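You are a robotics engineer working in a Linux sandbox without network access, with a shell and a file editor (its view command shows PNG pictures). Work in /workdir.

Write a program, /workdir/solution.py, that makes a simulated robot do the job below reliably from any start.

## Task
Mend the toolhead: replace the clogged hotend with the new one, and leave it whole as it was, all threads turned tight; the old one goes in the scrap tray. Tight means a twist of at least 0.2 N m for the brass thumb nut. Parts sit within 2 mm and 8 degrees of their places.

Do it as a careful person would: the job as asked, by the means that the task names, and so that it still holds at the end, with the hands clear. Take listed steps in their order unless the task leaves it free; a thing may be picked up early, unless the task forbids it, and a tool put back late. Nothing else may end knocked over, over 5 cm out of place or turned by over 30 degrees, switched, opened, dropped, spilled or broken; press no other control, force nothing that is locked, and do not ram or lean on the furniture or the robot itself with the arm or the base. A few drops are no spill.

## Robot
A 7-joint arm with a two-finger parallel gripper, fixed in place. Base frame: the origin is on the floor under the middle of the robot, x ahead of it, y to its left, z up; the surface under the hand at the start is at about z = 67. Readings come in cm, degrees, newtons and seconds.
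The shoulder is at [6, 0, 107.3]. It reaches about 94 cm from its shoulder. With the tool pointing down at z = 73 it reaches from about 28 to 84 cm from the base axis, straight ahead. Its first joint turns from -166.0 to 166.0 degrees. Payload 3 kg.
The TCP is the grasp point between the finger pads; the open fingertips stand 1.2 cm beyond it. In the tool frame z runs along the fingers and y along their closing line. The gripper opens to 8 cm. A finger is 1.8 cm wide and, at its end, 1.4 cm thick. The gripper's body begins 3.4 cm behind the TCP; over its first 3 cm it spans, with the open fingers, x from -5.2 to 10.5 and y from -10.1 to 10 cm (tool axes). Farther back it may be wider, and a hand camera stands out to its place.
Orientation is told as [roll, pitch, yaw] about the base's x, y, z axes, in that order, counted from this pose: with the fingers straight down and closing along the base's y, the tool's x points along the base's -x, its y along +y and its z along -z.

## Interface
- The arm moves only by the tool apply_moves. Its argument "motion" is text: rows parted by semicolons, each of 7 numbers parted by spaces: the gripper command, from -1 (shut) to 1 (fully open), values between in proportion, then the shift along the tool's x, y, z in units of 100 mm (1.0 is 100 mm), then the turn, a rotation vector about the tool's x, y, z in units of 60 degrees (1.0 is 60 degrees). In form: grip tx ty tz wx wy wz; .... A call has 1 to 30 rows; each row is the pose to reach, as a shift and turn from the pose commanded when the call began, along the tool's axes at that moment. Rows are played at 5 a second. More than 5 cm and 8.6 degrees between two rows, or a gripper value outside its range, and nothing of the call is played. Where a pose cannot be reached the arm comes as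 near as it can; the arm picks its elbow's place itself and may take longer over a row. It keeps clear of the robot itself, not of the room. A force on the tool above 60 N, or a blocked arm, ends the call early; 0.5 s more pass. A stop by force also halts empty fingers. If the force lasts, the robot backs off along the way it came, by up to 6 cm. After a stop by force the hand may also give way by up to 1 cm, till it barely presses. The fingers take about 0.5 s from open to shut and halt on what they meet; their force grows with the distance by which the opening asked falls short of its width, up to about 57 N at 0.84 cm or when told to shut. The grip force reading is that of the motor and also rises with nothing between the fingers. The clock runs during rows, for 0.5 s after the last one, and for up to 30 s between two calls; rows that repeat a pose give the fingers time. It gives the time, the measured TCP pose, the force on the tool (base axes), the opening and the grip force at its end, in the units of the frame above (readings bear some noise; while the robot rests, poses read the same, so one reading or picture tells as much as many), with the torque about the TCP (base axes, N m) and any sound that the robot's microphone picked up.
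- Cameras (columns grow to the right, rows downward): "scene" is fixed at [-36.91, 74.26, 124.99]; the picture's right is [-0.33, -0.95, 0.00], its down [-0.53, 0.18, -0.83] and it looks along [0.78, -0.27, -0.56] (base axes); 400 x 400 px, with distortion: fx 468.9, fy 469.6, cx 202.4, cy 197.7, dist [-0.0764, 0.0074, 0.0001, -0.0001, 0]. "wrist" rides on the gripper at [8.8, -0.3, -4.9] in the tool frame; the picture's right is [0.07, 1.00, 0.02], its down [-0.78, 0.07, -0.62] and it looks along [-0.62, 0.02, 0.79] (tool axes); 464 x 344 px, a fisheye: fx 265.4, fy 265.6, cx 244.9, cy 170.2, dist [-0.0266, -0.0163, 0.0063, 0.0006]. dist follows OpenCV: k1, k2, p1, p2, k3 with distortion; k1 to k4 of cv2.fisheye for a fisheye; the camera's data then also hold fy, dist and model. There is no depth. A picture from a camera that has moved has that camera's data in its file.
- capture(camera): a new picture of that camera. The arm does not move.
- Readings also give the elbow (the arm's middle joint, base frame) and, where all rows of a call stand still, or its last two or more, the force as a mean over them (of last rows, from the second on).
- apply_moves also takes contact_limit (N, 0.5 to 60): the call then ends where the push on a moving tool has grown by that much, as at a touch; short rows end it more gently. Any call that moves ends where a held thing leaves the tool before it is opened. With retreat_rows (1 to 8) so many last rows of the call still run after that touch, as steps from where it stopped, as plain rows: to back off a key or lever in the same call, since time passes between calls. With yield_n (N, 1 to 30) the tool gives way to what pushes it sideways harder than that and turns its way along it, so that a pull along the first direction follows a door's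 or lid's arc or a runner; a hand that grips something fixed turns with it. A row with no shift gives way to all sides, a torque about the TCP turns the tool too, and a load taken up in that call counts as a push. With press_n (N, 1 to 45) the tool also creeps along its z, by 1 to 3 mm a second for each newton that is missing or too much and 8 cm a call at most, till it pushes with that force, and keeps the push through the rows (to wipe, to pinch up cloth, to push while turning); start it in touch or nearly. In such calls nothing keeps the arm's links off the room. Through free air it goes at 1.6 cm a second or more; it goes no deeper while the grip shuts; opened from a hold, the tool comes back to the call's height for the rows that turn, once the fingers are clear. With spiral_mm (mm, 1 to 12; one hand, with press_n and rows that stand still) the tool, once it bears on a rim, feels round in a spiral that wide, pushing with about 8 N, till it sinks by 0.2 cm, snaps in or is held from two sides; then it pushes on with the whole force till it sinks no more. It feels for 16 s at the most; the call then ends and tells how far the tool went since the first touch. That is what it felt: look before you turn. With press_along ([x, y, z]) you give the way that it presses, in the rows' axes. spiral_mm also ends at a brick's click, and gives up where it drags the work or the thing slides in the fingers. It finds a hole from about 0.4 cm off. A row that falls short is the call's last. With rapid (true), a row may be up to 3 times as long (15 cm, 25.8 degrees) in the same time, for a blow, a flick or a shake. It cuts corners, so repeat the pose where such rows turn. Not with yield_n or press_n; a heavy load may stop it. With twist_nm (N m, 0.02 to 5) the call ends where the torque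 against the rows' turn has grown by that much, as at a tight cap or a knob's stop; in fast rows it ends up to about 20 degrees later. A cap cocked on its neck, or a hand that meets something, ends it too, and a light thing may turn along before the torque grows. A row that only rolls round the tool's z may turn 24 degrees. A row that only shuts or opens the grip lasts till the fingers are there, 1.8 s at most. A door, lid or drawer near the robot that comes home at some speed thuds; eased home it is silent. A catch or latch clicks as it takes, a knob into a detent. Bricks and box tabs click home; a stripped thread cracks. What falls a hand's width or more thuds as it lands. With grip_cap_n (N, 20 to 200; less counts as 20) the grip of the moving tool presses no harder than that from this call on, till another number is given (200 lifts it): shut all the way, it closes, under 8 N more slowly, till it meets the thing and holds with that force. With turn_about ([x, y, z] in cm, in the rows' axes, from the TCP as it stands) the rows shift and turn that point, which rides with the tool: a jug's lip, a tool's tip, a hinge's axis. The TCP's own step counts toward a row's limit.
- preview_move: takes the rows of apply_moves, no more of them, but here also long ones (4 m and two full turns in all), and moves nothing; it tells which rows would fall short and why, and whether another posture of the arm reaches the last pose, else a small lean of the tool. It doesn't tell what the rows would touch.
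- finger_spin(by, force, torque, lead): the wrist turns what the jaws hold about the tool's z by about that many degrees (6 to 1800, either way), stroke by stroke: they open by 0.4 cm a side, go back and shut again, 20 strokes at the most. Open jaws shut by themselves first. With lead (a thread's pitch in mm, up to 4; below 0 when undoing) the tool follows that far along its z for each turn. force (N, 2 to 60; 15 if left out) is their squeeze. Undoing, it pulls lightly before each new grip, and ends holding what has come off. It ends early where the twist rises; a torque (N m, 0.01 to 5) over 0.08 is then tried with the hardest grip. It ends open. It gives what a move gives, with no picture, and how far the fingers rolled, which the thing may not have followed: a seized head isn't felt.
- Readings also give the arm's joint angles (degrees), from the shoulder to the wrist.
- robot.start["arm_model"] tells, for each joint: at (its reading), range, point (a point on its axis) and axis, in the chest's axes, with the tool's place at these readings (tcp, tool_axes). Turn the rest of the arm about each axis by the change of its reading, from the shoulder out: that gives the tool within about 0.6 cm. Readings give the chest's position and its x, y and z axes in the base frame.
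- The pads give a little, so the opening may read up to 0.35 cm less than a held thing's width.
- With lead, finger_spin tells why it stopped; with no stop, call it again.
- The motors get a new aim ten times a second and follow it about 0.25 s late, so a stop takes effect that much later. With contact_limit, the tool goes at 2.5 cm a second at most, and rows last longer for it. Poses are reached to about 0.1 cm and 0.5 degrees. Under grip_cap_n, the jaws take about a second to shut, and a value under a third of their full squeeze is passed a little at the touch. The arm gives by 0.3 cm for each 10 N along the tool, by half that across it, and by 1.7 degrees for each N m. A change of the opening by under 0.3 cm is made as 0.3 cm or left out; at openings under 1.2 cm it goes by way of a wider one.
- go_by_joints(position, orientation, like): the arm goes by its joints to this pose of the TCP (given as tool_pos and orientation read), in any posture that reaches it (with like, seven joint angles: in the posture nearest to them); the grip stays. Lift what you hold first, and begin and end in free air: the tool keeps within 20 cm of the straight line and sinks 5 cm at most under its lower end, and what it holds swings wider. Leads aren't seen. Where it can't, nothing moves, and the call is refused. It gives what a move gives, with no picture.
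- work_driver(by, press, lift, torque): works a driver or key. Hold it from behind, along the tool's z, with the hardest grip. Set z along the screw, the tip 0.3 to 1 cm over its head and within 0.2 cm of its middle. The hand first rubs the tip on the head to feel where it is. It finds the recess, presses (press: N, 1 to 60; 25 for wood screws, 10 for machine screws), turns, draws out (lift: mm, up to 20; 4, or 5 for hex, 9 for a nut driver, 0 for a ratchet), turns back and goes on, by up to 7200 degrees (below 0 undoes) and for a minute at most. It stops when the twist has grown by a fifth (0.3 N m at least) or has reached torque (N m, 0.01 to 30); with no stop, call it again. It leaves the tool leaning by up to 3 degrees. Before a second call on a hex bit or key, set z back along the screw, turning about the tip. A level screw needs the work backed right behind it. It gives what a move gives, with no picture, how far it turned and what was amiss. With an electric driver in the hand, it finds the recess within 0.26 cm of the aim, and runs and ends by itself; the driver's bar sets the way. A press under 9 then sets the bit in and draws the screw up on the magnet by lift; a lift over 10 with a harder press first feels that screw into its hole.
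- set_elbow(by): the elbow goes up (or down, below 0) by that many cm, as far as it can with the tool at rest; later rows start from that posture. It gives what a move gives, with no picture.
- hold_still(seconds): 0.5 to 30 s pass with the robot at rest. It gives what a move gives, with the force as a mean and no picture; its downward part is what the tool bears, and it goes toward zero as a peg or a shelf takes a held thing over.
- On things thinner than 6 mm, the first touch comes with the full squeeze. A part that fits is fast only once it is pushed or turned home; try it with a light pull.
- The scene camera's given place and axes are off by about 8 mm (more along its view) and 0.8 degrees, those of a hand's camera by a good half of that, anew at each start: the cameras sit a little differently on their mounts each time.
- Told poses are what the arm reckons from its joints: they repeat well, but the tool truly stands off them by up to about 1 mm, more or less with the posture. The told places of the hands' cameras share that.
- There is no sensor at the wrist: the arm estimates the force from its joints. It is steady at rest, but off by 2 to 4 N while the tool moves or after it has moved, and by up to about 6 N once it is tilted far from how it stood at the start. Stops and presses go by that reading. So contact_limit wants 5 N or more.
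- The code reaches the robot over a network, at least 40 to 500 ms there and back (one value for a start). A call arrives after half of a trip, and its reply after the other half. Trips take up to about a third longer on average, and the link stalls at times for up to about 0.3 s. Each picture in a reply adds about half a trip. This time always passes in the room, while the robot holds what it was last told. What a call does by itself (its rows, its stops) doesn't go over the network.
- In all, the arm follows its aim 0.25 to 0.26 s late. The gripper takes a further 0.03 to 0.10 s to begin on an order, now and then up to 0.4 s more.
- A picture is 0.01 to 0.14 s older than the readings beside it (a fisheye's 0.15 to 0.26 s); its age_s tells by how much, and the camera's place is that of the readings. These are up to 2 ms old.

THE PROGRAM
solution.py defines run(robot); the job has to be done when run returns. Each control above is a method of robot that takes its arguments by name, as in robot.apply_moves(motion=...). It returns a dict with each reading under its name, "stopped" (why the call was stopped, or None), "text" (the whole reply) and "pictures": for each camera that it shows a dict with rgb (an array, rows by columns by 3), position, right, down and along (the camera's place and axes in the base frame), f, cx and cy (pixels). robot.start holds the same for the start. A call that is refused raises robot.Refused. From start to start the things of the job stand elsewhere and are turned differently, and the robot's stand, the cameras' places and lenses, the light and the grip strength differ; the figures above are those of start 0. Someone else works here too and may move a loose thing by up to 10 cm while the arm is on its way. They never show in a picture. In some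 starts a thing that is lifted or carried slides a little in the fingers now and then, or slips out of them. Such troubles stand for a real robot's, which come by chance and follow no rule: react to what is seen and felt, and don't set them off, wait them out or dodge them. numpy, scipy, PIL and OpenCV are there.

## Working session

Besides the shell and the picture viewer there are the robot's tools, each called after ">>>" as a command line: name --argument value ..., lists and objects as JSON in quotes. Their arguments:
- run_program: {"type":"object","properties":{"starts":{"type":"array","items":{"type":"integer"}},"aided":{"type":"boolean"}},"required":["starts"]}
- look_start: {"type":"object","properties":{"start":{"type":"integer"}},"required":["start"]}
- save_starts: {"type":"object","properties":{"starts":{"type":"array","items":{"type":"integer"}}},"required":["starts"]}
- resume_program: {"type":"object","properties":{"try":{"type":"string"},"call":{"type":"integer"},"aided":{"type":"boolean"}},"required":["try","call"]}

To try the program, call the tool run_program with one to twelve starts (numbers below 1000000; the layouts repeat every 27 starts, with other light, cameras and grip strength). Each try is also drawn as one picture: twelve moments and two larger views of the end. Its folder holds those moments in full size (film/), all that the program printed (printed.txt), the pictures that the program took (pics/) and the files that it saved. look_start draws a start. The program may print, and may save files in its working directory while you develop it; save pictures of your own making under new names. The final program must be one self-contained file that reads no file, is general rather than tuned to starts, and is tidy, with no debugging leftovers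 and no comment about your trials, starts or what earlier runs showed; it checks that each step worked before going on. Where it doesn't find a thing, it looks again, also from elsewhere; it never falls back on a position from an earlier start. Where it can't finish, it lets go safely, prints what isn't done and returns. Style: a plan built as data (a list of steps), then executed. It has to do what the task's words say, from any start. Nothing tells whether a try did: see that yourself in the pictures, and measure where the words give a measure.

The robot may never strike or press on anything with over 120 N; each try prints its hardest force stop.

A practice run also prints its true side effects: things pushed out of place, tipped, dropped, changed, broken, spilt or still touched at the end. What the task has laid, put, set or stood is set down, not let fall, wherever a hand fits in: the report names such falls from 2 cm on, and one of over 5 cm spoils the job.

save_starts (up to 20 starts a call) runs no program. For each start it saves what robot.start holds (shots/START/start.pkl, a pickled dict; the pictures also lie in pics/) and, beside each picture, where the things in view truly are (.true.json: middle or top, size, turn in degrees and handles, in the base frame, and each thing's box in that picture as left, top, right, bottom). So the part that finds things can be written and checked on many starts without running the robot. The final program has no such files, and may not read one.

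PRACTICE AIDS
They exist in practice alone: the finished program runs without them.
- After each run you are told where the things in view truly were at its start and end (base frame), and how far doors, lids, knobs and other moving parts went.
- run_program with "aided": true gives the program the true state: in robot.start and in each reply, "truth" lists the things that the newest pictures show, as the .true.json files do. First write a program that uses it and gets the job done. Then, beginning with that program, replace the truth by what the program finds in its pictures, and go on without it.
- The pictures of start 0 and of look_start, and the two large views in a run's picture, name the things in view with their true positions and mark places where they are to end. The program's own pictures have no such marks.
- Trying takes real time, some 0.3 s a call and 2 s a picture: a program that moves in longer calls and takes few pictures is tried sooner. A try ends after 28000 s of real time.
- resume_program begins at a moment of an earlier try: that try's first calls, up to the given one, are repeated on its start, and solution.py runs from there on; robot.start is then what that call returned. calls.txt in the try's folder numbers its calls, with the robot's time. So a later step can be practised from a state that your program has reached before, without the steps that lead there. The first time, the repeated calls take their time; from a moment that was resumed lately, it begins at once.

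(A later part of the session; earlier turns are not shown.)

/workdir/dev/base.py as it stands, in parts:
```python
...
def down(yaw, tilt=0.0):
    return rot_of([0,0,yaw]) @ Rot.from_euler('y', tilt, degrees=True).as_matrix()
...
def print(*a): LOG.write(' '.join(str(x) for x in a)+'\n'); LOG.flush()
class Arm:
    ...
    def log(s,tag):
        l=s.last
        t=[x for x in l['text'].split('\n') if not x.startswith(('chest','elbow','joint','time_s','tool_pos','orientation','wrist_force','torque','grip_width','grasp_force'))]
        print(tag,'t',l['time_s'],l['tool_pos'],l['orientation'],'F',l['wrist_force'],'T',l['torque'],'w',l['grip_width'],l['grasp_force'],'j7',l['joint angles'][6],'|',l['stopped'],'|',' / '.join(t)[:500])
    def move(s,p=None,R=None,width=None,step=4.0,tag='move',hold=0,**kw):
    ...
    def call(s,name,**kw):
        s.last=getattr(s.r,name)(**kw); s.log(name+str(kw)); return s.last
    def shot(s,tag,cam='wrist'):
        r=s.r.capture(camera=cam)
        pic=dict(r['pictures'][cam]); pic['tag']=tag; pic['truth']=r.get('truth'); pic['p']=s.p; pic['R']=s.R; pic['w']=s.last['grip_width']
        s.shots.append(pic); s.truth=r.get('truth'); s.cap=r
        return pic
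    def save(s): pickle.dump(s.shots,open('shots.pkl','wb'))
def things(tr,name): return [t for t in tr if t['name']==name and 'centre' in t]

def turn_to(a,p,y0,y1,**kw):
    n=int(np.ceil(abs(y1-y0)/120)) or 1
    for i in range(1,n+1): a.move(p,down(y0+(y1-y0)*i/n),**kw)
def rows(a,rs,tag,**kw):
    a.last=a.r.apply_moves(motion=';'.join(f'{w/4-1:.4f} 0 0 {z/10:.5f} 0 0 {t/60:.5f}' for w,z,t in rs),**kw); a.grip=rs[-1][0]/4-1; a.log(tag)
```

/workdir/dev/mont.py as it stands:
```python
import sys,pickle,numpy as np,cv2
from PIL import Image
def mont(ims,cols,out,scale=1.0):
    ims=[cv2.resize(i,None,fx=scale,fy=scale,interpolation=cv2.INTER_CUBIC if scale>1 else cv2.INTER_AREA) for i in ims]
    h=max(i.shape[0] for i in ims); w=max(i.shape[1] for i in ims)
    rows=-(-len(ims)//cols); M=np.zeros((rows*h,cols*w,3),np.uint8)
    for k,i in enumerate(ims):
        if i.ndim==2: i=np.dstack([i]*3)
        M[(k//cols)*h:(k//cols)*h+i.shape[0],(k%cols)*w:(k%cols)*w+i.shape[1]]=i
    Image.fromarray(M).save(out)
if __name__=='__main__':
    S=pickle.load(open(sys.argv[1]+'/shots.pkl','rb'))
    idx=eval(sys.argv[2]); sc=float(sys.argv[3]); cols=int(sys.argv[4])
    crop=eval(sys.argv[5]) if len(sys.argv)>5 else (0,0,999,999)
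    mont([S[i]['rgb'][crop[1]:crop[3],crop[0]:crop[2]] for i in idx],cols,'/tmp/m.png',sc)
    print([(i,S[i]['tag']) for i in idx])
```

>>> resume_program --try "009_start0" --call 100 --aided true

```text
start 0: the program ran to its end; ended at 422 s after 48 calls; force stops 0; side effects: none; picture: runs/010_start0/film.png
truly, at the start (base frame, cm): new hotend middle [43.4, 47.6, 68.0], turned 121.0 degrees; fan shroud middle [28.4, 55.4, 71.0], turned -51.0 degrees; brass thumb nut middle [25.7, 58.7, 71.6], turned -51.0 degrees; brass thumb nut middle [31.2, 52.0, 71.6], turned -38.0 degrees; clogged hotend middle [28.4, 55.3, 69.2], turned -51.0 degrees; scrap tray top [18.1, 67.2, 67.4], turned -33.0 degrees; scrap tray middle [18.1, 67.2, 68.4], turned -33.0 degrees
truly, at the end (base frame, cm): new hotend middle [43.4, 47.6, 68.0], turned 121.0 degrees; fan shroud middle [18.7, 51.4, 67.7], turned -51.0 degrees; brass thumb nut middle [29.0, 40.2, 67.9], turned -55.0 degrees; brass thumb nut middle [25.9, 44.2, 67.9], turned 115.0 degrees; clogged hotend middle [28.4, 55.3, 69.2], turned -51.0 degrees; scrap tray top [18.1, 67.2, 67.4], turned -33.0 degrees; toolhead leaflet middle [50.5, 68.0, 80.1], turned -54.0 degrees; scrap tray middle [18.1, 67.2, 68.4], turned -33.0 degrees; red t-shirt middle [62.3, 16.9, 67.3], its own corners (two of the hem, then the upper outer ends) [[56.4, -6.0, 67.2], [38.7, 15.7, 67.3], [56.0, 39.4, 67.3], [83.1, 6.3, 67.3]], the middle of its top edge [75.2, 27.5, 67.2], 100% lying open; levelling wheel middle [11.5, 76.5, 67.9], turned -19.0 degrees
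```

```bash
cd /workdir; grep -v "None |  *$" runs/010_start0/log.txt | cut -c1-150; python3 dev/mont.py runs/010_start0 "range(1,9)" 2 2 "(70,20,420,290)"
```

```text
move t 374.4 [29.06, 40.33, 69.2] [-0.1, 0.0, 38.6] F [0.4, -0.8, -1.2] T [0.12, 0.1, 0.08] w 2.11 19.5 j7 40.2 | stopped in row 7: the force on the t
move t 375.4 [29.06, 40.33, 69.2] [-0.1, 0.0, 38.6] F [0.2, -0.6, -1.5] T [0.14, 0.04, 0.1] w 3.41 0.1 j7 40.2 | None | mean force: [0.24, -0.59, -1.4
move t 381.9 [28.5, 55.4, 72.14] [0.0, -0.1, 39.1] F [-0.1, -0.4, -1.5] T [0.02, 0.08, -0.01] w 3.38 33.6 j7 41.6 | None | mean force: [0.28, 0.02, -1
    gripped [('fan', [28.5, 55.3, 71.0], -51.0, 0), ('clo', [28.4, 55.3, 69.2], -51.0, 0)]
    lifted [('fan', [28.4, 55.3, 72.9], -51.0, 0), ('clo', [28.4, 55.3, 69.2], -51.0, 0)]
move t 389.3 [18.74, 51.42, 68.82] [0.0, -0.1, 39.1] F [0.3, 1.8, 0.1] T [-0.11, -0.06, -0.05] w 3.38 33.9 j7 53.2 | stopped in row 11: the force on t
move t 390.3 [18.81, 51.38, 68.81] [0.0, -0.1, 39.1] F [0.4, 1.9, 0.1] T [0.07, 0.13, 0.03] w 4.39 0.1 j7 53.1 | None | mean force: [0.13, 1.75, 0.13]
    sdown [('fan', [18.7, 51.4, 67.7], -51.0, 0), ('clo', [28.4, 55.3, 69.2], -51.0, 0)]
    open top [('fan', [18.7, 51.4, 67.7], -51.0, 0), ('clo', [28.4, 55.3, 69.2], -51.0, 0)]
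    open [('fan', [18.7, 51.4, 67.7], -51.0, 0), ('clo', [28.4, 55.3, 69.2], -51.0, 0)]
    side [('fan', [18.7, 51.4, 67.7], -51.0, 0), ('clo', [28.4, 55.3, 69.2], -51.0, 0)]
    new [('fan', [18.7, 51.4, 67.7], -51.0, 0), ('clo', [28.4, 55.3, 69.2], -51.0, 0)]
    new [('fan', [18.7, 51.4, 67.7], -51.0, 0), ('clo', [28.4, 55.3, 69.2], -51.0, 0)]
    new [('fan', [18.7, 51.4, 67.7], -51.0, 0), ('clo', [28.4, 55.3, 69.2], -51.0, 0)]
[(1, 'lifted'), (2, 'sdown'), (3, 'open top'), (4, 'open'), (5, 'side'), (6, 'new'), (7, 'new'), (8, 'new')]
```

View /tmp/m.png

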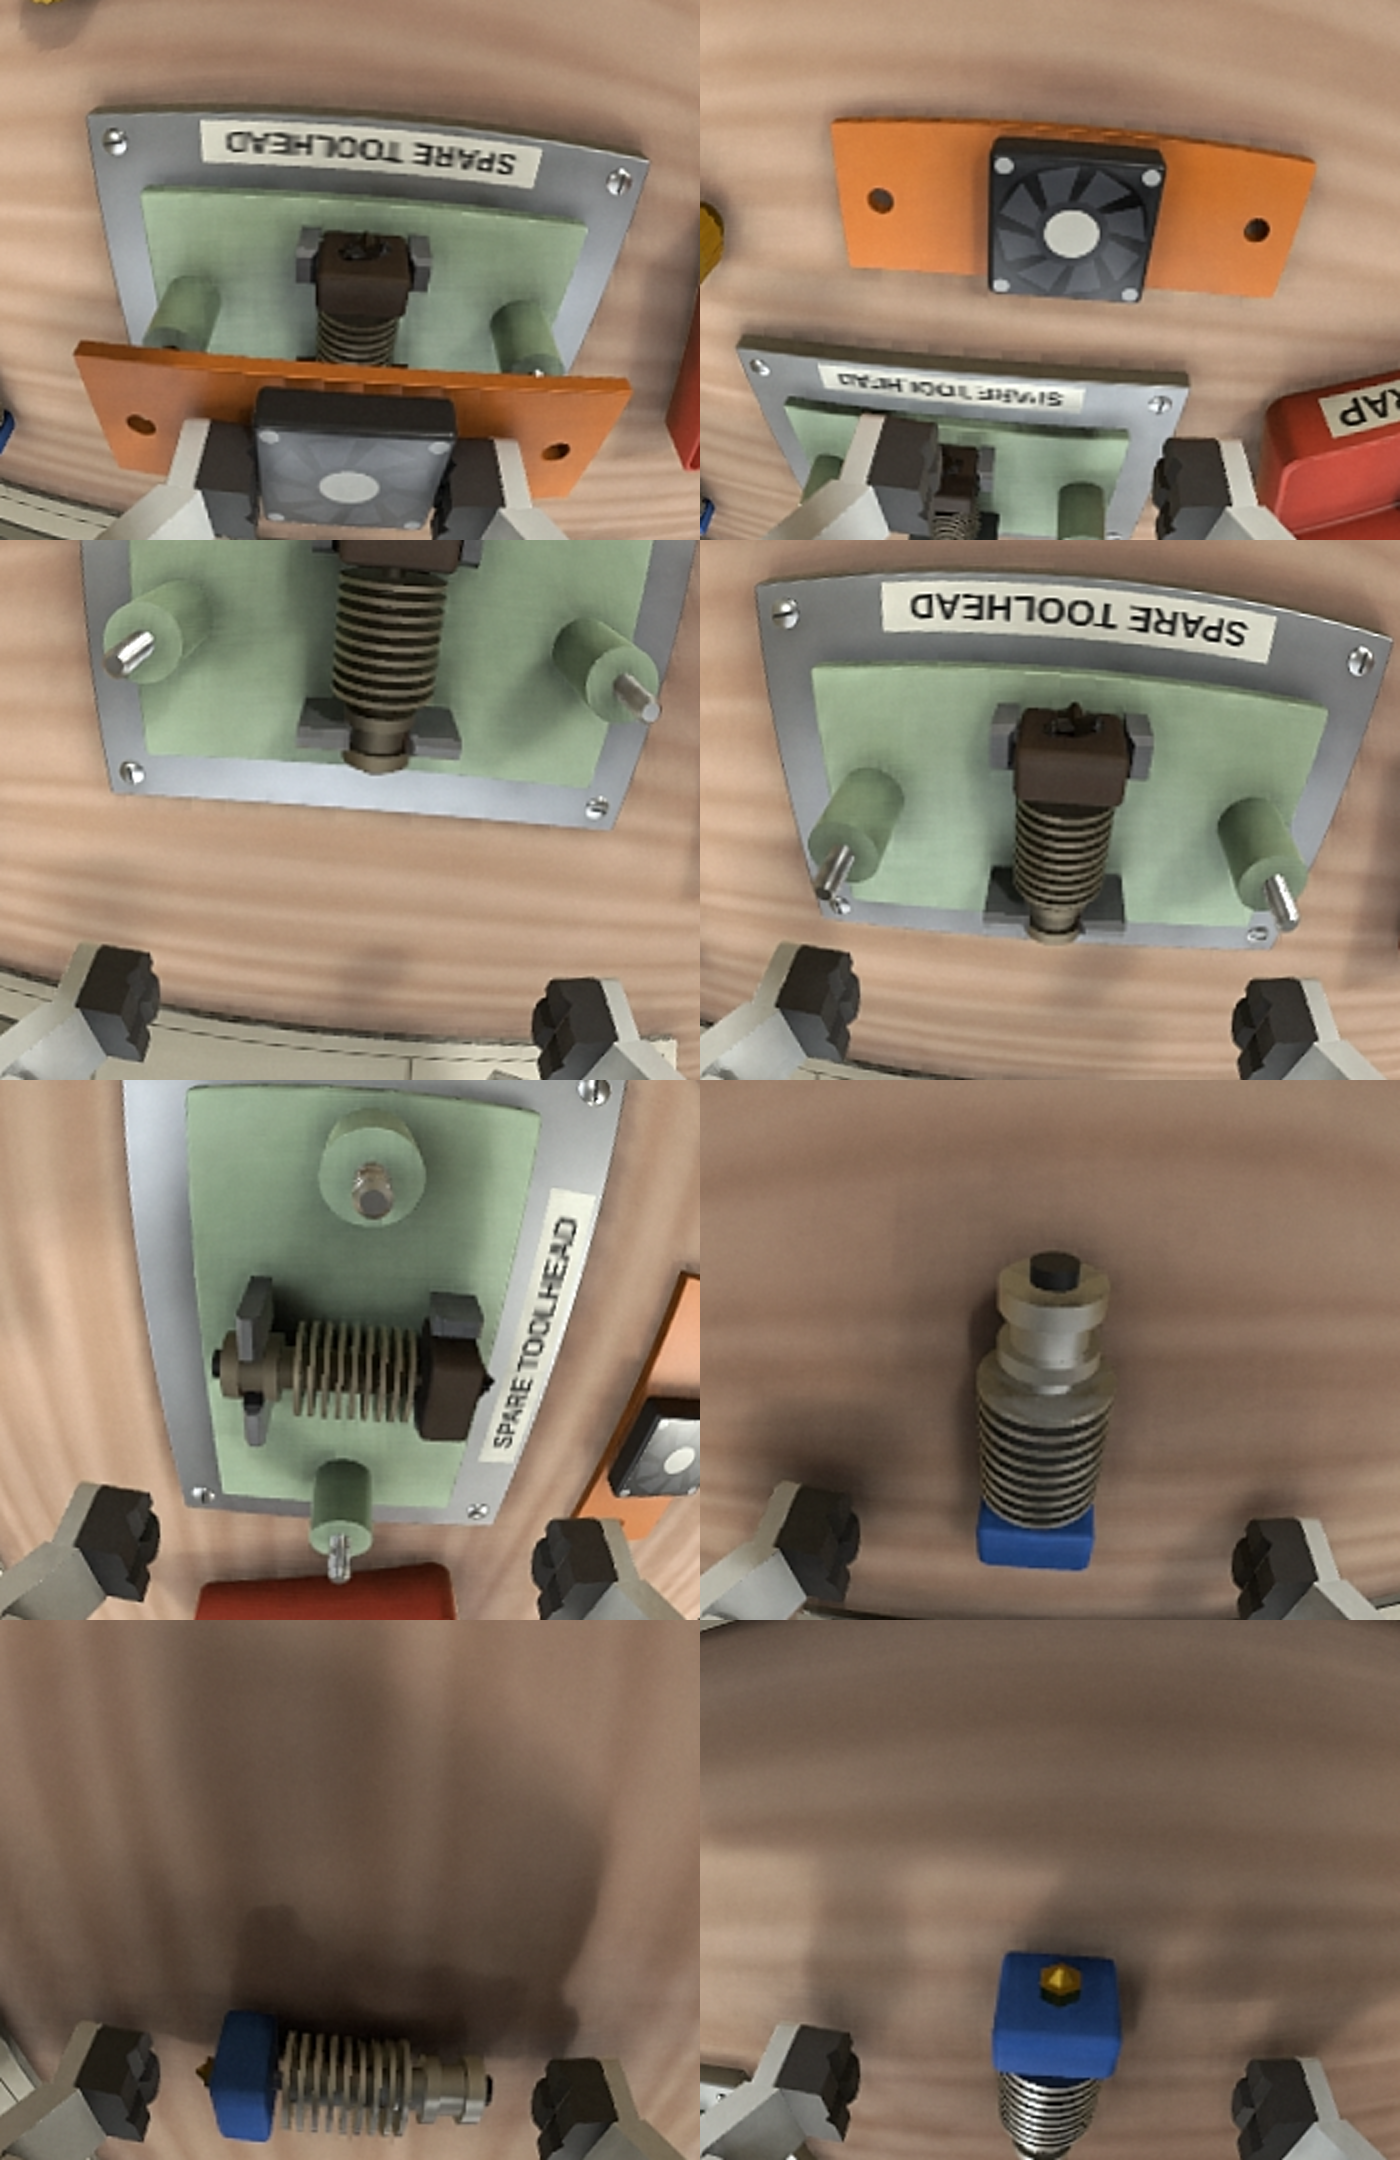

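```bash
cd /workdir && tail -1 runs/010_start0/calls.txt; cat dev/base.py > solution.py; cat >> solution.py <<'E'
def run(robot):
    a=Arm(robot)
    def T(tag,*names):
        a.shot(tag); print('   ',tag,[(t['name'][:3],t['centre'],t['yaw'],t['tilt'],t['foot_top_z']) for n in names for t in things(a.truth,n)])
    c=np.array([28.43,55.35,71.0]); yaw=39
    ex=np.array([np.cos(np.radians(yaw)),np.sin(np.radians(yaw)),0]); ez=np.array([0,0,1.]); ey=np.cross(ez,ex)
    Z=lambda q,z: np.array([q[0],q[1],z])
    O,N,S='clogged hotend','new hotend','fan shroud'
    try:
        a.move(Z(c,75),down(yaw),width=3.2); a.move(Z(c,72.5)); a.move(Z(c,69.6),contact_limit=8); a.move(Z(c,69.6),down(yaw)); a.move(width=0); T('grip',O)
        for i in range(6):
            rows(a,[(0,-0.15,0)]*3,'pull')
        T('pulled',O)
        assert not a.move(Z(c,74),contact_limit=50)['stopped']; T('lifted',O)
        t=np.array([18.1,67.2,67.4])
        a.move(Z(t,74),down(57)); a.move(Z(t,70)); a.move(Z(t,68),contact_limit=6,step=0.2); a.move(width=3.2); T('tray',O); a.move(Z(t,75))
        a.move(c+ez*3+ex*4,down(yaw)); T('empty')
        a.move(c+ez*3,down(yaw+90)); a.move(c+ez*2+ey*3,down(yaw+90));T('side')
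        hc=np.array([43.4,47.6,68.0])
        a.move(Z(hc,75),down(211)); a.move(Z(hc,71)); a.move(Z(hc,68.4),contact_limit=8);a.move(Z(hc,68.4),down(211)); a.move(width=0); T('grip',N)
        a.move(Z(hc,74)); turn_to(a,a.p,211,39); T('held',N)
        a.move(Z(c,74)); a.move(Z(c,72)); a.move(Z(c,71.8),down(yaw)); T('over',N)
        a.move(Z(c,69.3),contact_limit=8,step=0.15); T('in',N)
        for i in range(5):
            rows(a,[(0,0.15,0)]*3,'push')
        T('pushed',N)
    finally: a.save()
E
```

```text
148 421.5 s apply_moves
```

>>> resume_program --try "010_start0" --call 148 --aided true

```text
start 0: the program ran to its end; ended at 480 s after 48 calls; force stops 0; side effects: the hand isn't clear of ph hot; picture: runs/011_start0/film.png
truly, at the start (base frame, cm): new hotend middle [43.4, 47.6, 68.0], turned 121.0 degrees; fan shroud middle [28.4, 55.4, 71.0], turned -51.0 degrees; brass thumb nut middle [25.7, 58.7, 71.6], turned -51.0 degrees; brass thumb nut middle [31.2, 52.0, 71.6], turned -38.0 degrees; clogged hotend middle [28.4, 55.3, 69.2], turned -51.0 degrees; scrap tray top [18.1, 67.2, 67.4], turned -33.0 degrees; scrap tray middle [18.1, 67.2, 68.4], turned -33.0 degrees
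truly, at the end (base frame, cm):
```

```bash
cd /workdir; grep -v "None |  *$" runs/011_start0/log.txt | sed 's/T \[[^]]*\]//; s/j7 [-0-9.]*//' | cut -c1-190; python3 dev/mont.py runs/011_start0 "[0,4,5,6,8,10]" 2 2 "(70,20,420,300)"
```

```text
move t 430.0 [28.43, 55.36, 69.61] [0.1, -0.1, 38.9] F [-2.2, 0.9, -1.8]  w 1.78 57.2  | None | mean force: [-1.23, 0.28, -1.8]
    grip []
pull t 431.3 [28.43, 55.36, 69.8] [0.0, -0.1, 38.8] F [-0.7, 1.4, -2.0]  w 1.78 57.1  | None | mean force: [-0.97, 1.53, -1.81]
pull t 432.5 [28.44, 55.38, 69.91] [0.0, -0.1, 38.8] F [-0.1, 1.2, -1.7]  w 1.78 57.0  | None | mean force: [-0.39, 1.15, -1.6]
pull t 433.7 [28.43, 55.37, 70.09] [0.0, -0.1, 38.8] F [0.1, 1.3, -2.2]  w 1.78 56.5  | None | mean force: [-0.03, 1.46, -2.14]
pull t 434.9 [28.43, 55.36, 70.21] [0.0, -0.1, 38.8] F [0.0, 1.4, -2.0]  w 1.78 57.5  | None | mean force: [-0.08, 1.33, -1.97]
pull t 436.1 [28.42, 55.36, 70.39] [0.0, -0.1, 38.8] F [0.2, 0.3, -2.9]  w 1.78 57.0  | None | mean force: [0.05, 0.42, -2.78]
pull t 437.3 [28.42, 55.35, 70.51] [0.0, -0.1, 38.8] F [-0.1, 0.2, -2.6]  w 1.78 57.3  | None | mean force: [-0.05, 0.18, -2.84]
    pulled []
    lifted []
move t 444.5 [18.12, 67.28, 68.78] [0.0, 0.0, 57.4] F [-0.4, 0.3, -0.2]  w 1.78 56.6  | stopped in row 10: the force on the tool changed by as much as was asked; the commanded pose now lies 
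move t 445.5 [18.1, 67.19, 68.8] [0.0, 0.0, 57.3] F [0.0, 0.2, -0.6]  w 3.17 0.1  | None | mean force: [-0.21, 0.14, -0.41]
    tray []
    empty []
    side []
move t 459.5 [43.41, 47.63, 68.46] [0.1, 0.0, -149.2] F [0.1, -1.9, -2.0]  w 1.78 56.8  | None | mean force: [-0.16, -1.77, -1.55]
    grip []
    held []
move t 468.1 [28.33, 55.46, 73.93] [0.2, -0.2, 38.6] F [0.0, 0.8, -1.6]  w 0.0 43.9  | stopped in row 5: the held thing left the tool; the commanded pose is now the measured one | stopped in
    over []
    in []
push t 475.2 [28.4, 55.31, 69.54] [0.0, 0.0, 39.1] F [-3.3, -3.8, 9.0]  w 0.0 43.5  | None | mean force: [-3.16, -3.77, 9.08]
push t 476.4 [28.4, 55.31, 69.54] [0.0, 0.0, 39.1] F [-3.4, -4.8, 11.4]  w 0.0 44.0  | None | mean force: [-3.56, -4.97, 11.55]
push t 477.6 [28.4, 55.31, 69.54] [0.0, -0.1, 39.1] F [-4.4, -7.0, 16.1]  w 0.0 43.6  | None | mean force: [-4.3, -6.96, 16.07]
push t 478.8 [28.4, 55.31, 69.54] [0.1, -0.1, 39.1] F [-5.0, -7.9, 18.4]  w 0.0 43.7  | None | mean force: [-4.69, -8.03, 18.55]
push t 480.0 [28.4, 55.31, 69.54] [0.1, -0.1, 39.1] F [-5.2, -10.0, 23.3]  w 0.0 43.8  | None | mean force: [-5.41, -9.94, 23.03]
    pushed []
[(0, 'grip'), (4, 'empty'), (5, 'side'), (6, 'grip'), (8, 'over'), (10, 'pushed')]
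```

View /tmp/m.png

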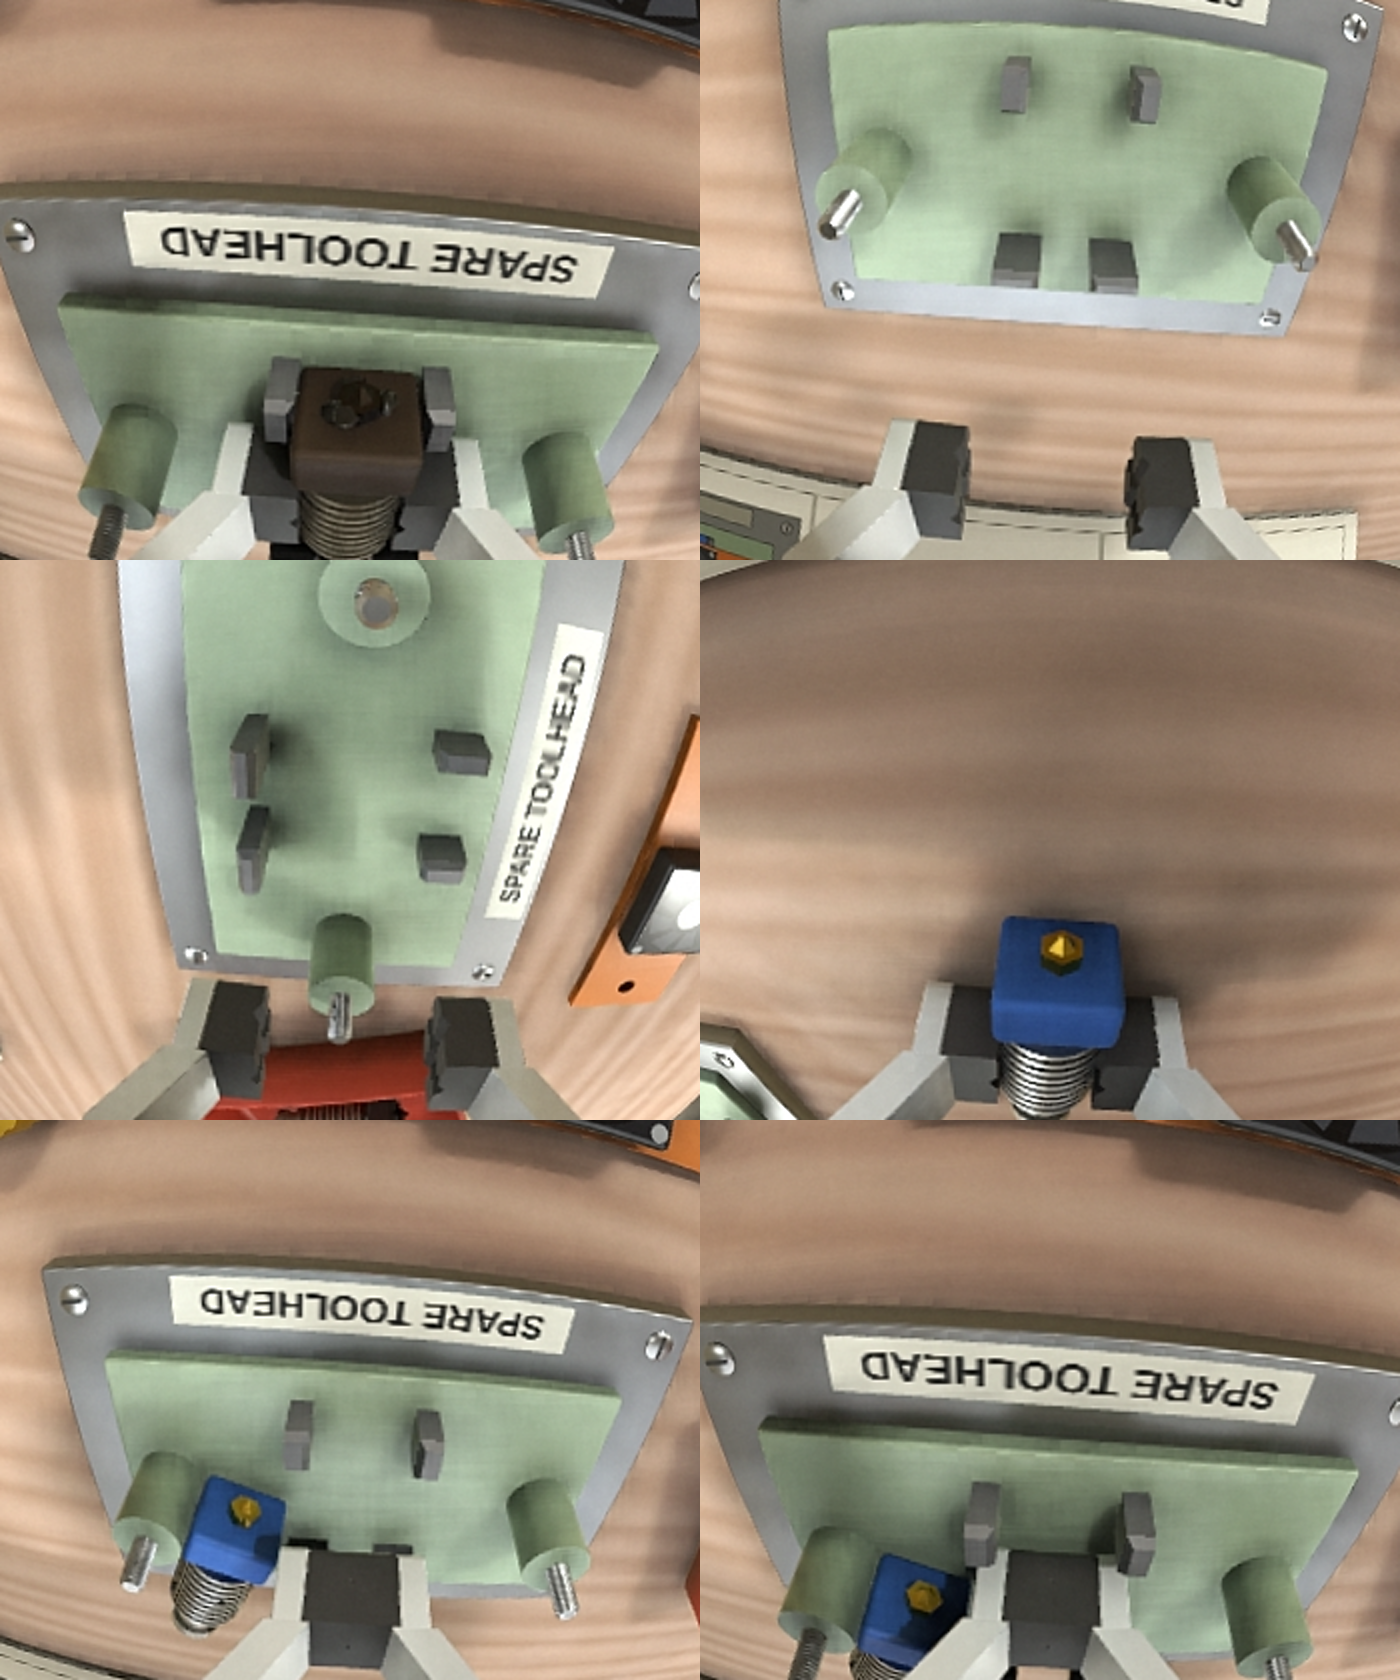

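```bash
cd /workdir; python3 -c "
import pickle
S=pickle.load(open('runs/011_start0/shots.pkl','rb')); print([s['truth'] for s in S][:3])
S=pickle.load(open('runs/010_start0/shots.pkl','rb')); print([t for t in S[-1]['truth'] if 'leaf' in t['name']])"; grep -n "45[0-9]\.\|46[0-9]\." runs/011_start0/calls.txt | tr '\n' ' '; grep "t 46" runs/011_start0/log.txt | cut -c1-130
```

```text
[[], [], []]
[{'name': 'toolhead leaflet', 'centre': [50.5, 68.0, 80.1], 'size': [40.6, 18.5, 26.1], 'yaw': -54.0, 'tilt': 0, 'foot_top_z': [67.0, 93.1]}]
172:172 451.3 s apply_moves 173:173 452.1 s apply_moves 174:174 452.2 s capture 175:175 455.1 s apply_moves 176:176 456.1 s apply_moves 177:177 457.7 s apply_moves 178:178 458.5 s apply_moves 179:179 459.5 s apply_moves 180:180 459.6 s capture 181:181 460.7 s apply_moves 182:182 463.5 s apply_moves 183:183 466.3 s apply_moves 184:184 466.4 s capture 185:185 468.1 s apply_moves 186:186 468.9 s apply_moves 187:187 469.7 s apply_moves 188:188 469.8 s capture move t 460.7 [43.42, 47.58, 73.9] [0.1, -0.1, -149.2] F [1.0, 0.2, -2.1] T [0.25, 0.16, -0.02] w 1.78 57.0 j7 -126.8 | None | 
move t 463.5 [43.41, 47.61, 73.97] [-0.1, 0.2, 125.3] F [1.8, 1.8, -1.5] T [-0.08, 0.31, -0.09] w 1.78 57.6 j7 -49.5 | None | 
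move t 466.3 [43.47, 47.54, 73.9] [0.3, -0.2, 39.0] F [0.4, 1.4, -1.2] T [-0.08, 0.05, 0.02] w 1.78 57.5 j7 23.0 | None | 
move t 468.1 [28.33, 55.46, 73.93] [0.2, -0.2, 38.6] F [0.0, 0.8, -1.6] T [0.03, -0.01, -0.04] w 0.0 43.9 j7 40.1 | stopped in row
move t 468.9 [28.47, 55.38, 72.04] [0.2, -0.2, 38.6] F [-0.3, 1.0, -1.6] T [-0.07, -0.13, -0.03] w 0.0 44.3 j7 40.3 | None | 
move t 469.7 [28.46, 55.32, 71.75] [0.0, 0.2, 39.1] F [-0.4, -0.5, -1.7] T [0.1, 0.08, -0.12] w 0.0 43.8 j7 39.8 | None | 
```

>>> save_starts --starts '[27,54,28,55,1000,123456]'

```text
shots/27: start.pkl, pics/000_scene.true.json, pics/000_wrist.true.json
shots/54: start.pkl, pics/000_scene.true.json, pics/000_wrist.true.json
shots/28: start.pkl, pics/000_scene.true.json, pics/000_wrist.true.json
shots/55: start.pkl, pics/000_scene.true.json, pics/000_wrist.true.json
shots/1000: start.pkl, pics/000_scene.true.json, pics/000_wrist.true.json
shots/123456: start.pkl, pics/000_scene.true.json, pics/000_wrist.true.json
```

```bash
cd /workdir && python3 - <<'E'
import json,pickle,numpy as np
for s in [0,27,54,1,28,55,1000,123456,123456%27]:
    d=pickle.load(open(f'shots/{s}/start.pkl','rb'))
    w=d['pictures']['wrist']
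    t=json.load(open(f'shots/{s}/pics/000_scene.true.json'))['things']
    print(s,d['tool_pos'],d['pictures']['scene']['position'],' | '.join(f"{x['name'][:3]} {x['centre']} {x['size'][:2]} {x['yaw']}" for x in t if x['name'] in('new hotend','fan shroud')))
D=np.diag([-1,1,-1])
A=[]
for s in list(range(27))+[27,54,28,55,1000,123456]:
    d=pickle.load(open(f'shots/{s}/start.pkl','rb')); w=d['pictures']['wrist']
    A.append([*(D@(w['position']-d['tool_pos'])),*(D@w['along']),*(D@w['right']),w['f'],w['cx'],w['cy']])
A=np.array(A); np.set_printoptions(precision=2,suppress=True,linewidth=150); print(A.min(0));print(A.max(0))
E
```

```text
0 [23.51, 36.06, 98.2] [-36.91  74.26 124.99] new [43.4, 47.6, 68.0] [2.0, 5.8] 121.0 | fan [28.4, 55.4, 71.0] [10.8, 3.8] -51.0
27 [-3.38, 40.9, 100.33] [ 40.98 -35.04 155.78] new [43.4, 47.6, 68.0] [2.0, 5.8] 121.0 | fan [28.4, 55.4, 71.0] [10.8, 3.8] -51.0
54 [29.29, 32.07, 98.01] [-32.2   61.36 134.6 ] new [43.4, 47.6, 68.0] [2.0, 5.8] 121.0 | fan [28.5, 55.4, 71.0] [10.8, 3.8] -51.0
1 [44.73, 29.33, 97.51] [-51.98  65.35 177.17] new [11.9, 51.4, 69.1] [2.2, 6.5] -130.0 | fan [25.8, 59.7, 72.5] [12.1, 4.3] -47.0
28 [-16.37, 48.14, 100.87] [ 36.48   2.11 142.06] new [12.0, 51.4, 69.1] [2.2, 6.5] -130.0 | fan [25.8, 59.7, 72.5] [12.1, 4.3] -47.0
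55 [41.67, 24.86, 100.67] [-23.41  68.96 152.74] new [11.9, 51.4, 69.1] [2.2, 6.5] -130.0 | fan [25.8, 59.7, 72.5] [12.1, 4.3] -47.0
1000 [-1.29, 39.05, 100.65] [  7.1    7.42 150.16] new [12.0, 51.4, 69.1] [2.2, 6.5] -130.0 | fan [25.8, 59.7, 72.5] [12.1, 4.3] -47.0
123456 [42.39, 7.96, 95.41] [ 26.15 115.16 175.7 ] new [45.1, 48.8, 70.9] [2.3, 6.9] 36.0 | fan [59.1, 41.4, 74.4] [12.9, 4.6] -89.0
12 [44.13, 13.22, 96.02] [ 31.71  98.98 143.31] new [45.1, 48.8, 70.9] [2.3, 6.9] 36.0 | fan [59.1, 41.4, 74.4] [12.9, 4.6] -89.0
[  8.34  -0.58  -5.    -0.63  -0.06   0.77  -0.12   0.99  -0.08 234.9  222.8  162.4 ]
[  9.56   0.59  -4.35  -0.49   0.06   0.87   0.1    1.     0.07 267.8  244.9  182.3 ]
```

```bash
cd /workdir && cat dev/base.py > solution.py; cat >> solution.py <<'E'
def run(robot):
    a=Arm(robot)
    def T(tag,*names):
        a.shot(tag); print('   ',tag,[(t['name'][:3],t['centre'],t['yaw'],t['tilt'],t['foot_top_z']) for n in names for t in things(a.truth,n)])
    c=np.array([28.43,55.35,71.0]); yaw=39
    ex=np.array([np.cos(np.radians(yaw)),np.sin(np.radians(yaw)),0]); ez=np.array([0,0,1.]); ey=np.cross(ez,ex)
    Z=lambda q,z: np.array([q[0],q[1],z])
    O,N,S,B='clogged hotend','new hotend','fan shroud','brass thumb nut'
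    def held(): assert a.last['grasp_force']>5 and a.last['grip_width']>1
    try:
        hc=np.array([43.4,47.6,68.0])
        a.move(width=1.4)
        a.move(Z(hc,73.5)); turn_to(a,a.p,211,39); T('held',N)
        a.move(Z(c,73.5)); held(); a.move(Z(c,72)); a.move(Z(c,71.8),down(yaw)); T('over',N); held()
        a.move(Z(c,69.3),contact_limit=8,step=0.15); T('in',N)
        for i in range(3):
            rows(a,[(1.4,0.15,0)]*3,'push')
        T('pushed',N)
        rows(a,[(1.4,-0.4,0)],'unpush')
        a.move(width=3.0); a.move(Z(c,75)); T('left',N,S)
        q=np.array([18.74,51.42,68.82])
        a.move(Z(q,75),width=4.6); a.move(Z(q,71)); a.move(q,contact_limit=8); a.move(q,down(39.1)); a.move(width=2.9); a.move(Z(q,74)); held()
        q=np.array([28.47,55.38,72.14])
        a.move(Z(q,74)); a.move(Z(q,73.5));a.move(Z(q,73.5),down(39.1)); held(); T('over',S); a.move(Z(q,71.8),contact_limit=7,step=0.15); T('on',S)
        a.move(width=4.4); a.move(Z(q,75)); T('left',S,B)
        q=np.array([25.88,44.25,69.1])
        a.move(Z(q,75),width=3.4); a.move(Z(q,71)); a.move(q,contact_limit=8); a.move(q,down(39.)); a.move(width=1.8); a.move(Z(q,74.5)); held()
        n=np.array([31.2,52.0,0])
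        a.move(Z(n,74.5),down(150)); a.move(Z(n,74));a.move(Z(n,74),down(150)); held(); T('over',B); a.move(Z(n,73),contact_limit=6,step=0.1); T('on',B)
    finally: a.save()
E
cat > dev/lg.sh <<'E'
grep -v "None |  *$" /workdir/runs/$1*/log.txt | sed 's/j7 [-0-9.]*//; s/the force on the tool changed.*/TOUCH/; s/| None | //' | cut -c1-${2:-170}
E
```

```text
(no output)
```

>>> resume_program --try "011_start0" --call 179 --aided true

```text
start 0: the program ran to its end; ended at 509 s after 46 calls; force stops 0; side effects: ph nut1 is still touched; picture: runs/013_start0/film.png
truly, at the start (base frame, cm): new hotend middle [43.4, 47.6, 68.0], turned 121.0 degrees; fan shroud middle [28.4, 55.4, 71.0], turned -51.0 degrees; brass thumb nut middle [25.7, 58.7, 71.6], turned -51.0 degrees; brass thumb nut middle [31.2, 52.0, 71.6], turned -38.0 degrees; clogged hotend middle [28.4, 55.3, 69.2], turned -51.0 degrees; scrap tray top [18.1, 67.2, 67.4], turned -33.0 degrees; scrap tray middle [18.1, 67.2, 68.4], turned -33.0 degrees
truly, at the end (base frame, cm):
```

```bash
cd /workdir; ls runs | tail -1; sh dev/lg.sh $(ls runs | tail -1)
```

```text
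013_start0
move t 460.9 [43.42, 47.63, 68.47] [0.1, 0.0, -149.2] F [-0.1, -1.9, -2.3] T [0.29, 0.02, -0.11] w 1.8 30.3  mean force: [0.14, -1.78, -2.03]
    held []
    over []
move t 474.1 [28.41, 55.39, 70.6] [0.0, 0.0, 39.0] F [-0.2, 0.7, -0.2] T [0.19, 0.15, 0.09] w 1.8 30.1  | stopped in row 12: TOUCH
    in []
push t 475.4 [28.4, 55.38, 70.55] [0.1, -0.1, 39.0] F [-1.0, 0.6, 1.2] T [0.06, -0.03, -0.04] w 1.8 30.8  mean force: [-0.84, 0.48, 0.96]
push t 476.6 [28.41, 55.41, 70.54] [0.1, -0.3, 39.0] F [-1.3, -1.3, 4.6] T [0.15, -0.08, -0.12] w 1.8 29.7  mean force: [-1.37, -1.44, 4.76]
push t 477.8 [28.41, 55.41, 70.53] [0.1, -0.5, 39.0] F [-1.4, -0.8, 6.2] T [0.19, -0.09, -0.1] w 1.8 30.3  mean force: [-1.35, -0.85, 6.21]
    pushed []
move t 479.8 [28.44, 55.33, 70.63] [0.1, 0.0, 38.9] F [-1.5, -0.6, 1.1] T [-0.03, -0.08, 0.0] w 3.0 0.1  mean force: [-1.71, -0.35, 1.26]
    left []
move t 486.5 [18.75, 51.38, 68.76] [0.1, 0.0, 39.0] F [0.0, 2.1, 0.7] T [-0.06, 0.08, 0.03] w 3.41 33.6  mean force: [-0.06, 2.06, 0.79]
    over []
move t 493.5 [28.47, 55.41, 72.4] [0.0, 0.1, 39.0] F [1.0, -0.4, -1.9] T [0.14, 0.27, 0.06] w 3.36 31.9  | stopped in row 11: TOUCH
    on []
move t 494.6 [28.47, 55.41, 72.4] [0.0, 0.1, 39.0] F [1.2, -0.5, -1.8] T [0.18, 0.23, 0.03] w 4.37 0.0  mean force: [1.38, -0.22, -1.81]
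    left []
move t 500.7 [25.85, 44.23, 69.1] [0.0, 0.1, 39.0] F [0.5, 0.5, -2.0] T [0.09, 0.0, 0.09] w 2.06 17.4  mean force: [0.42, 0.54, -1.89]
    over []
move t 508.9 [31.25, 52.06, 73.48] [0.1, -0.1, 150.3] F [0.7, -0.3, -1.0] T [0.04, -0.02, 0.04] w 2.06 17.2  | stopped in row 7: TOUCH
    on []
```

```bash
cd /workdir; python3 dev/mont.py runs/013_start0 "[2,4,5,7,8,9]" 1.4 3 "(70,20,420,300)"; tail -1 runs/013_start0/calls.txt
```

```text
[(2, 'in'), (4, 'left'), (5, 'over'), (7, 'left'), (8, 'over'), (9, 'on')]
225 509.0 s capture
```

View /tmp/m.png

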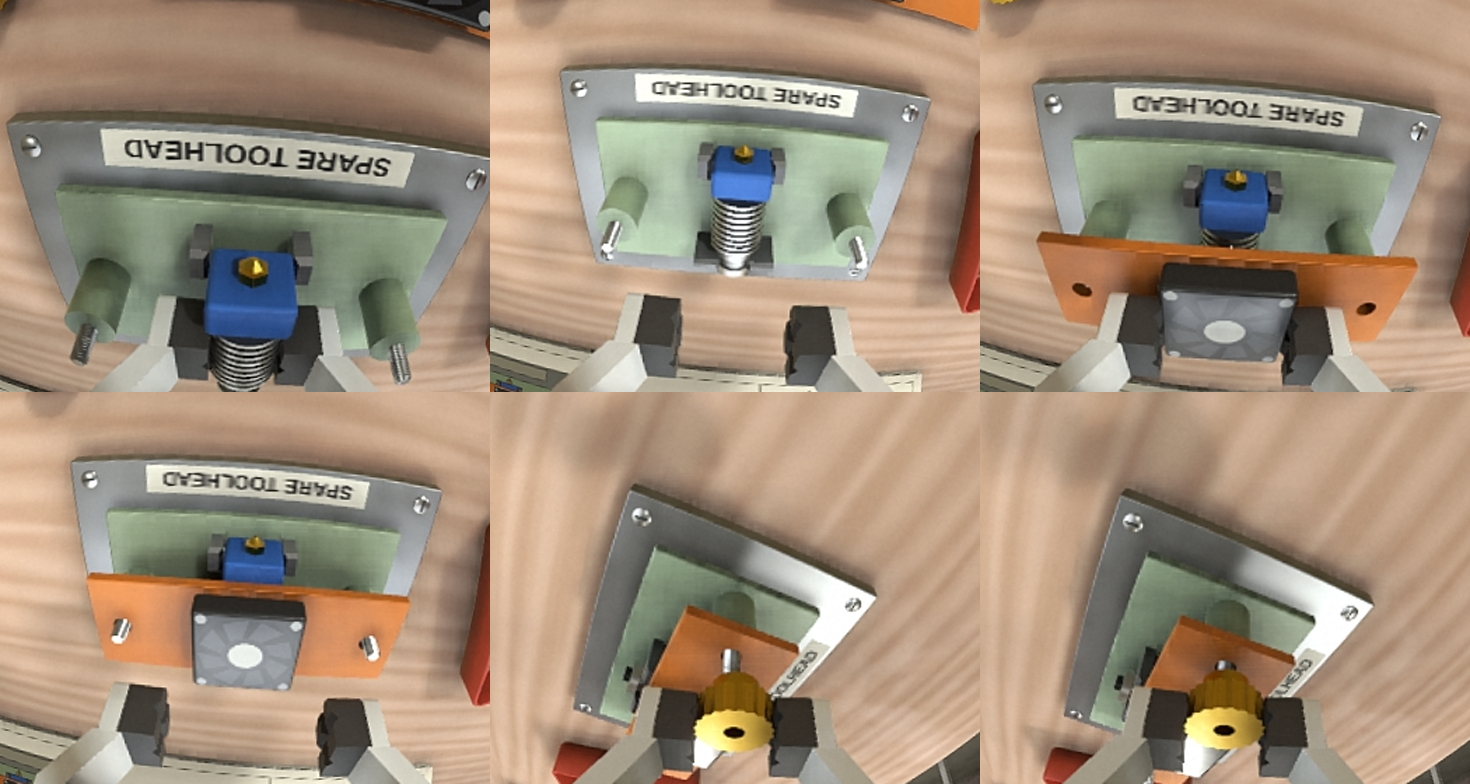

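```bash
cd /workdir && cat dev/base.py > solution.py; cat >> solution.py <<'E'
def run(robot):
    a=Arm(robot)
    def T(tag,*names):
        a.shot(tag); print('   ',tag,[(t['name'][:3],t['centre'],t['yaw'],t['tilt'],t['foot_top_z']) for n in names for t in things(a.truth,n)])
    O,N,S,B='clogged hotend','new hotend','fan shroud','brass thumb nut'
    n=np.array([31.22,52.04,0])
    Z=lambda q,z: np.array([q[0],q[1],z])
    try:
        T('s',N,S,B)
        for k in range(15):
            rows(a,[(1.8,0,0)]+[(1.8,0.08*i*24/360+(0.1 if k==0 else 0),23.9*i) for i in range(1,10)],'turn%d'%k,twist_nm=0.2)
            st=a.last['stopped']
            if st: a.call('hold_still',seconds=0.5); T('stop',B)
            a.move(width=2.9)
            y=a.last['orientation'][2]; d=150-y; m=max(1,int(np.ceil(d/23.9)))
            rows(a,[(2.9,0,-d*i/m) for i in range(1,m+1)],'back')
            a.move(Z(n,73.1),down(150))
        T('end',B)
        a.move(Z(n,73.1),down(60))
        for tq in (0.25,0.4,0.6,0.9,1.5):
            a.call('finger_spin',by=90,force=20,torque=tq,lead=0.8)
        T('end',B)
    finally: a.save()
E
```

```text
(no output)
```

>>> resume_program --try "013_start0" --call 224 --aided true

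```text
start 0: the program ran to its end; ended at 631 s after 73 calls; force stops 0; side effects: the hand isn't clear of ph shroud; picture: runs/014_start0/film.png
truly, at the start (base frame, cm): new hotend middle [43.4, 47.6, 68.0], turned 121.0 degrees; fan shroud middle [28.4, 55.4, 71.0], turned -51.0 degrees; brass thumb nut middle [25.7, 58.7, 71.6], turned -51.0 degrees; brass thumb nut middle [31.2, 52.0, 71.6], turned -38.0 degrees; clogged hotend middle [28.4, 55.3, 69.2], turned -51.0 degrees; scrap tray top [18.1, 67.2, 67.4], turned -33.0 degrees; scrap tray middle [18.1, 67.2, 68.4], turned -33.0 degrees
truly, at the end (base frame, cm):
```

```bash
cd /workdir; grep -v "^move\|^back" runs/$(ls runs | tail -1)/log.txt | sed 's/j7 [-0-9.]*//' | cut -c1-270
```

```text
    s []
turn0 t 512.4 [31.51, 51.78, 73.69] [0.1, -0.1, -64.9] F [1.4, 0.9, -0.7] T [-0.03, 0.32, 0.0] w 1.8 0.0  | None | 
turn1 t 519.2 [31.26, 52.02, 73.05] [-0.1, 0.1, -66.1] F [1.4, 2.0, -1.6] T [-0.06, 0.27, 0.02] w 1.8 0.0  | None | 
turn2 t 526.3 [31.31, 52.0, 73.11] [0.0, 0.2, -65.6] F [0.5, -1.4, 0.6] T [0.19, 0.08, -0.16] w 1.8 0.1  | None | 
turn3 t 533.7 [31.2, 52.06, 73.0] [-0.1, 0.5, -65.8] F [1.4, 1.4, -2.3] T [-0.22, 0.18, 0.06] w 1.8 0.1  | None | 
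turn4 t 540.9 [31.29, 52.01, 73.02] [0.1, 0.2, -65.8] F [-1.0, 0.9, -2.8] T [-0.05, 0.0, 0.1] w 1.8 0.0  | None | 
turn5 t 547.1 [31.07, 52.18, 73.22] [0.1, -0.4, 93.5] F [0.3, 0.1, -0.8] T [0.19, 0.09, -0.12] w 1.8 0.1  | stopped in row 4: the torque grew by the amount asked; the commanded pose is now the measured one | stopped in row 4: the torque grew by the amount asked; the com
hold_still{'seconds': 0.5} t 548.2 [31.11, 52.15, 73.2] [0.1, -0.3, 93.5] F [0.1, 0.2, -0.9] T [0.14, 0.0, -0.07] w 1.8 0.2  | None | mean force: [0.25, 0.02, -0.75]
    stop []
turn6 t 553.7 [31.3, 52.03, 73.08] [-0.1, 0.2, -66.3] F [0.6, -0.7, -2.0] T [-0.04, 0.13, 0.09] w 1.8 0.1  | None | 
turn7 t 562.1 [31.15, 52.04, 72.97] [0.0, -0.4, -65.8] F [-0.5, -1.0, 0.1] T [0.28, 0.09, -0.07] w 1.8 0.1  | None | 
turn8 t 569.4 [31.23, 51.93, 72.98] [-0.1, 0.2, -65.8] F [-0.5, -0.2, -0.8] T [0.07, 0.15, 0.04] w 1.8 0.0  | None | 
turn9 t 576.6 [31.21, 51.93, 73.05] [0.1, 0.4, -65.7] F [0.7, 0.0, -1.0] T [-0.06, 0.21, 0.09] w 1.8 0.1  | None | 
turn10 t 582.9 [31.23, 52.02, 73.0] [0.3, 0.2, 105.1] F [1.3, 2.2, 0.7] T [-0.16, 0.07, 0.03] w 1.8 0.0  | stopped in row 4: the torque grew by the amount asked; the commanded pose is now the measured one | stopped in row 4: the torque grew by the amount asked; the comm
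hold_still{'seconds': 0.5} t 584.0 [31.26, 52.01, 73.01] [0.3, 0.2, 105.2] F [1.4, 2.0, 0.8] T [-0.2, 0.09, 0.04] w 1.8 0.0  | None | mean force: [1.13, 2.04, 0.71]
    stop []
turn11 t 589.6 [31.25, 52.1, 73.15] [0.1, 0.3, -66.0] F [1.7, -1.6, -1.9] T [0.11, 0.12, -0.08] w 1.8 0.1  | None | 
turn12 t 597.8 [31.2, 52.04, 73.07] [0.1, 0.1, -65.8] F [2.1, 0.0, -1.9] T [0.03, 0.16, 0.01] w 1.8 0.0  | None | 
turn13 t 604.6 [31.25, 51.93, 73.03] [-0.1, 0.2, -66.1] F [0.5, -0.4, -0.5] T [0.13, 0.19, -0.06] w 1.8 0.0  | None | 
turn14 t 611.6 [31.35, 51.98, 73.09] [0.1, 0.4, -66.4] F [1.0, 0.7, -1.0] T [-0.05, 0.1, -0.06] w 1.8 0.0  | None | 
    end []
finger_spin{'by': 90, 'force': 20, 'torque': 0.25, 'lead': 0.8} t 622.7 [31.23, 52.08, 73.14] [0.4, 0.0, 59.8] F [0.2, 1.1, -0.8] T [0.13, 0.12, -0.1] w 0.0 13.7  | the jaws are shut, and hold nothing | mean force: [0.23, 1.02, -0.73] / fingers rolled: 0.0 / strokes: 0 
finger_spin{'by': 90, 'force': 20, 'torque': 0.4, 'lead': 0.8} t 624.8 [31.23, 52.08, 73.14] [0.4, 0.0, 59.8] F [0.4, 1.0, -0.7] T [0.11, 0.13, -0.12] w 0.0 13.5  | the jaws are shut, and hold nothing | mean force: [0.23, 1.0, -0.73] / fingers rolled: 0.0 / strokes: 0 /
finger_spin{'by': 90, 'force': 20, 'torque': 0.6, 'lead': 0.8} t 626.9 [31.23, 52.08, 73.14] [0.4, 0.0, 59.8] F [0.4, 1.1, -0.7] T [0.12, 0.13, -0.12] w 0.0 13.4  | the jaws are shut, and hold nothing | mean force: [0.24, 1.01, -0.71] / fingers rolled: 0.0 / strokes: 0 
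finger_spin{'by': 90, 'force': 20, 'torque': 0.9, 'lead': 0.8} t 629.0 [31.23, 52.08, 73.14] [0.4, 0.0, 59.8] F [0.3, 0.7, -0.6] T [0.15, 0.1, -0.1] w 0.0 14.1  | the jaws are shut, and hold nothing | mean force: [0.26, 0.99, -0.69] / fingers rolled: 0.0 / strokes: 0 / 
finger_spin{'by': 90, 'force': 20, 'torque': 1.5, 'lead': 0.8} t 631.1 [31.23, 52.08, 73.14] [0.4, 0.0, 59.8] F [0.0, 1.1, -0.5] T [0.11, 0.09, -0.11] w 0.0 13.3  | the jaws are shut, and hold nothing | mean force: [0.28, 1.02, -0.67] / fingers rolled: 0.0 / strokes: 0 
    end []
```

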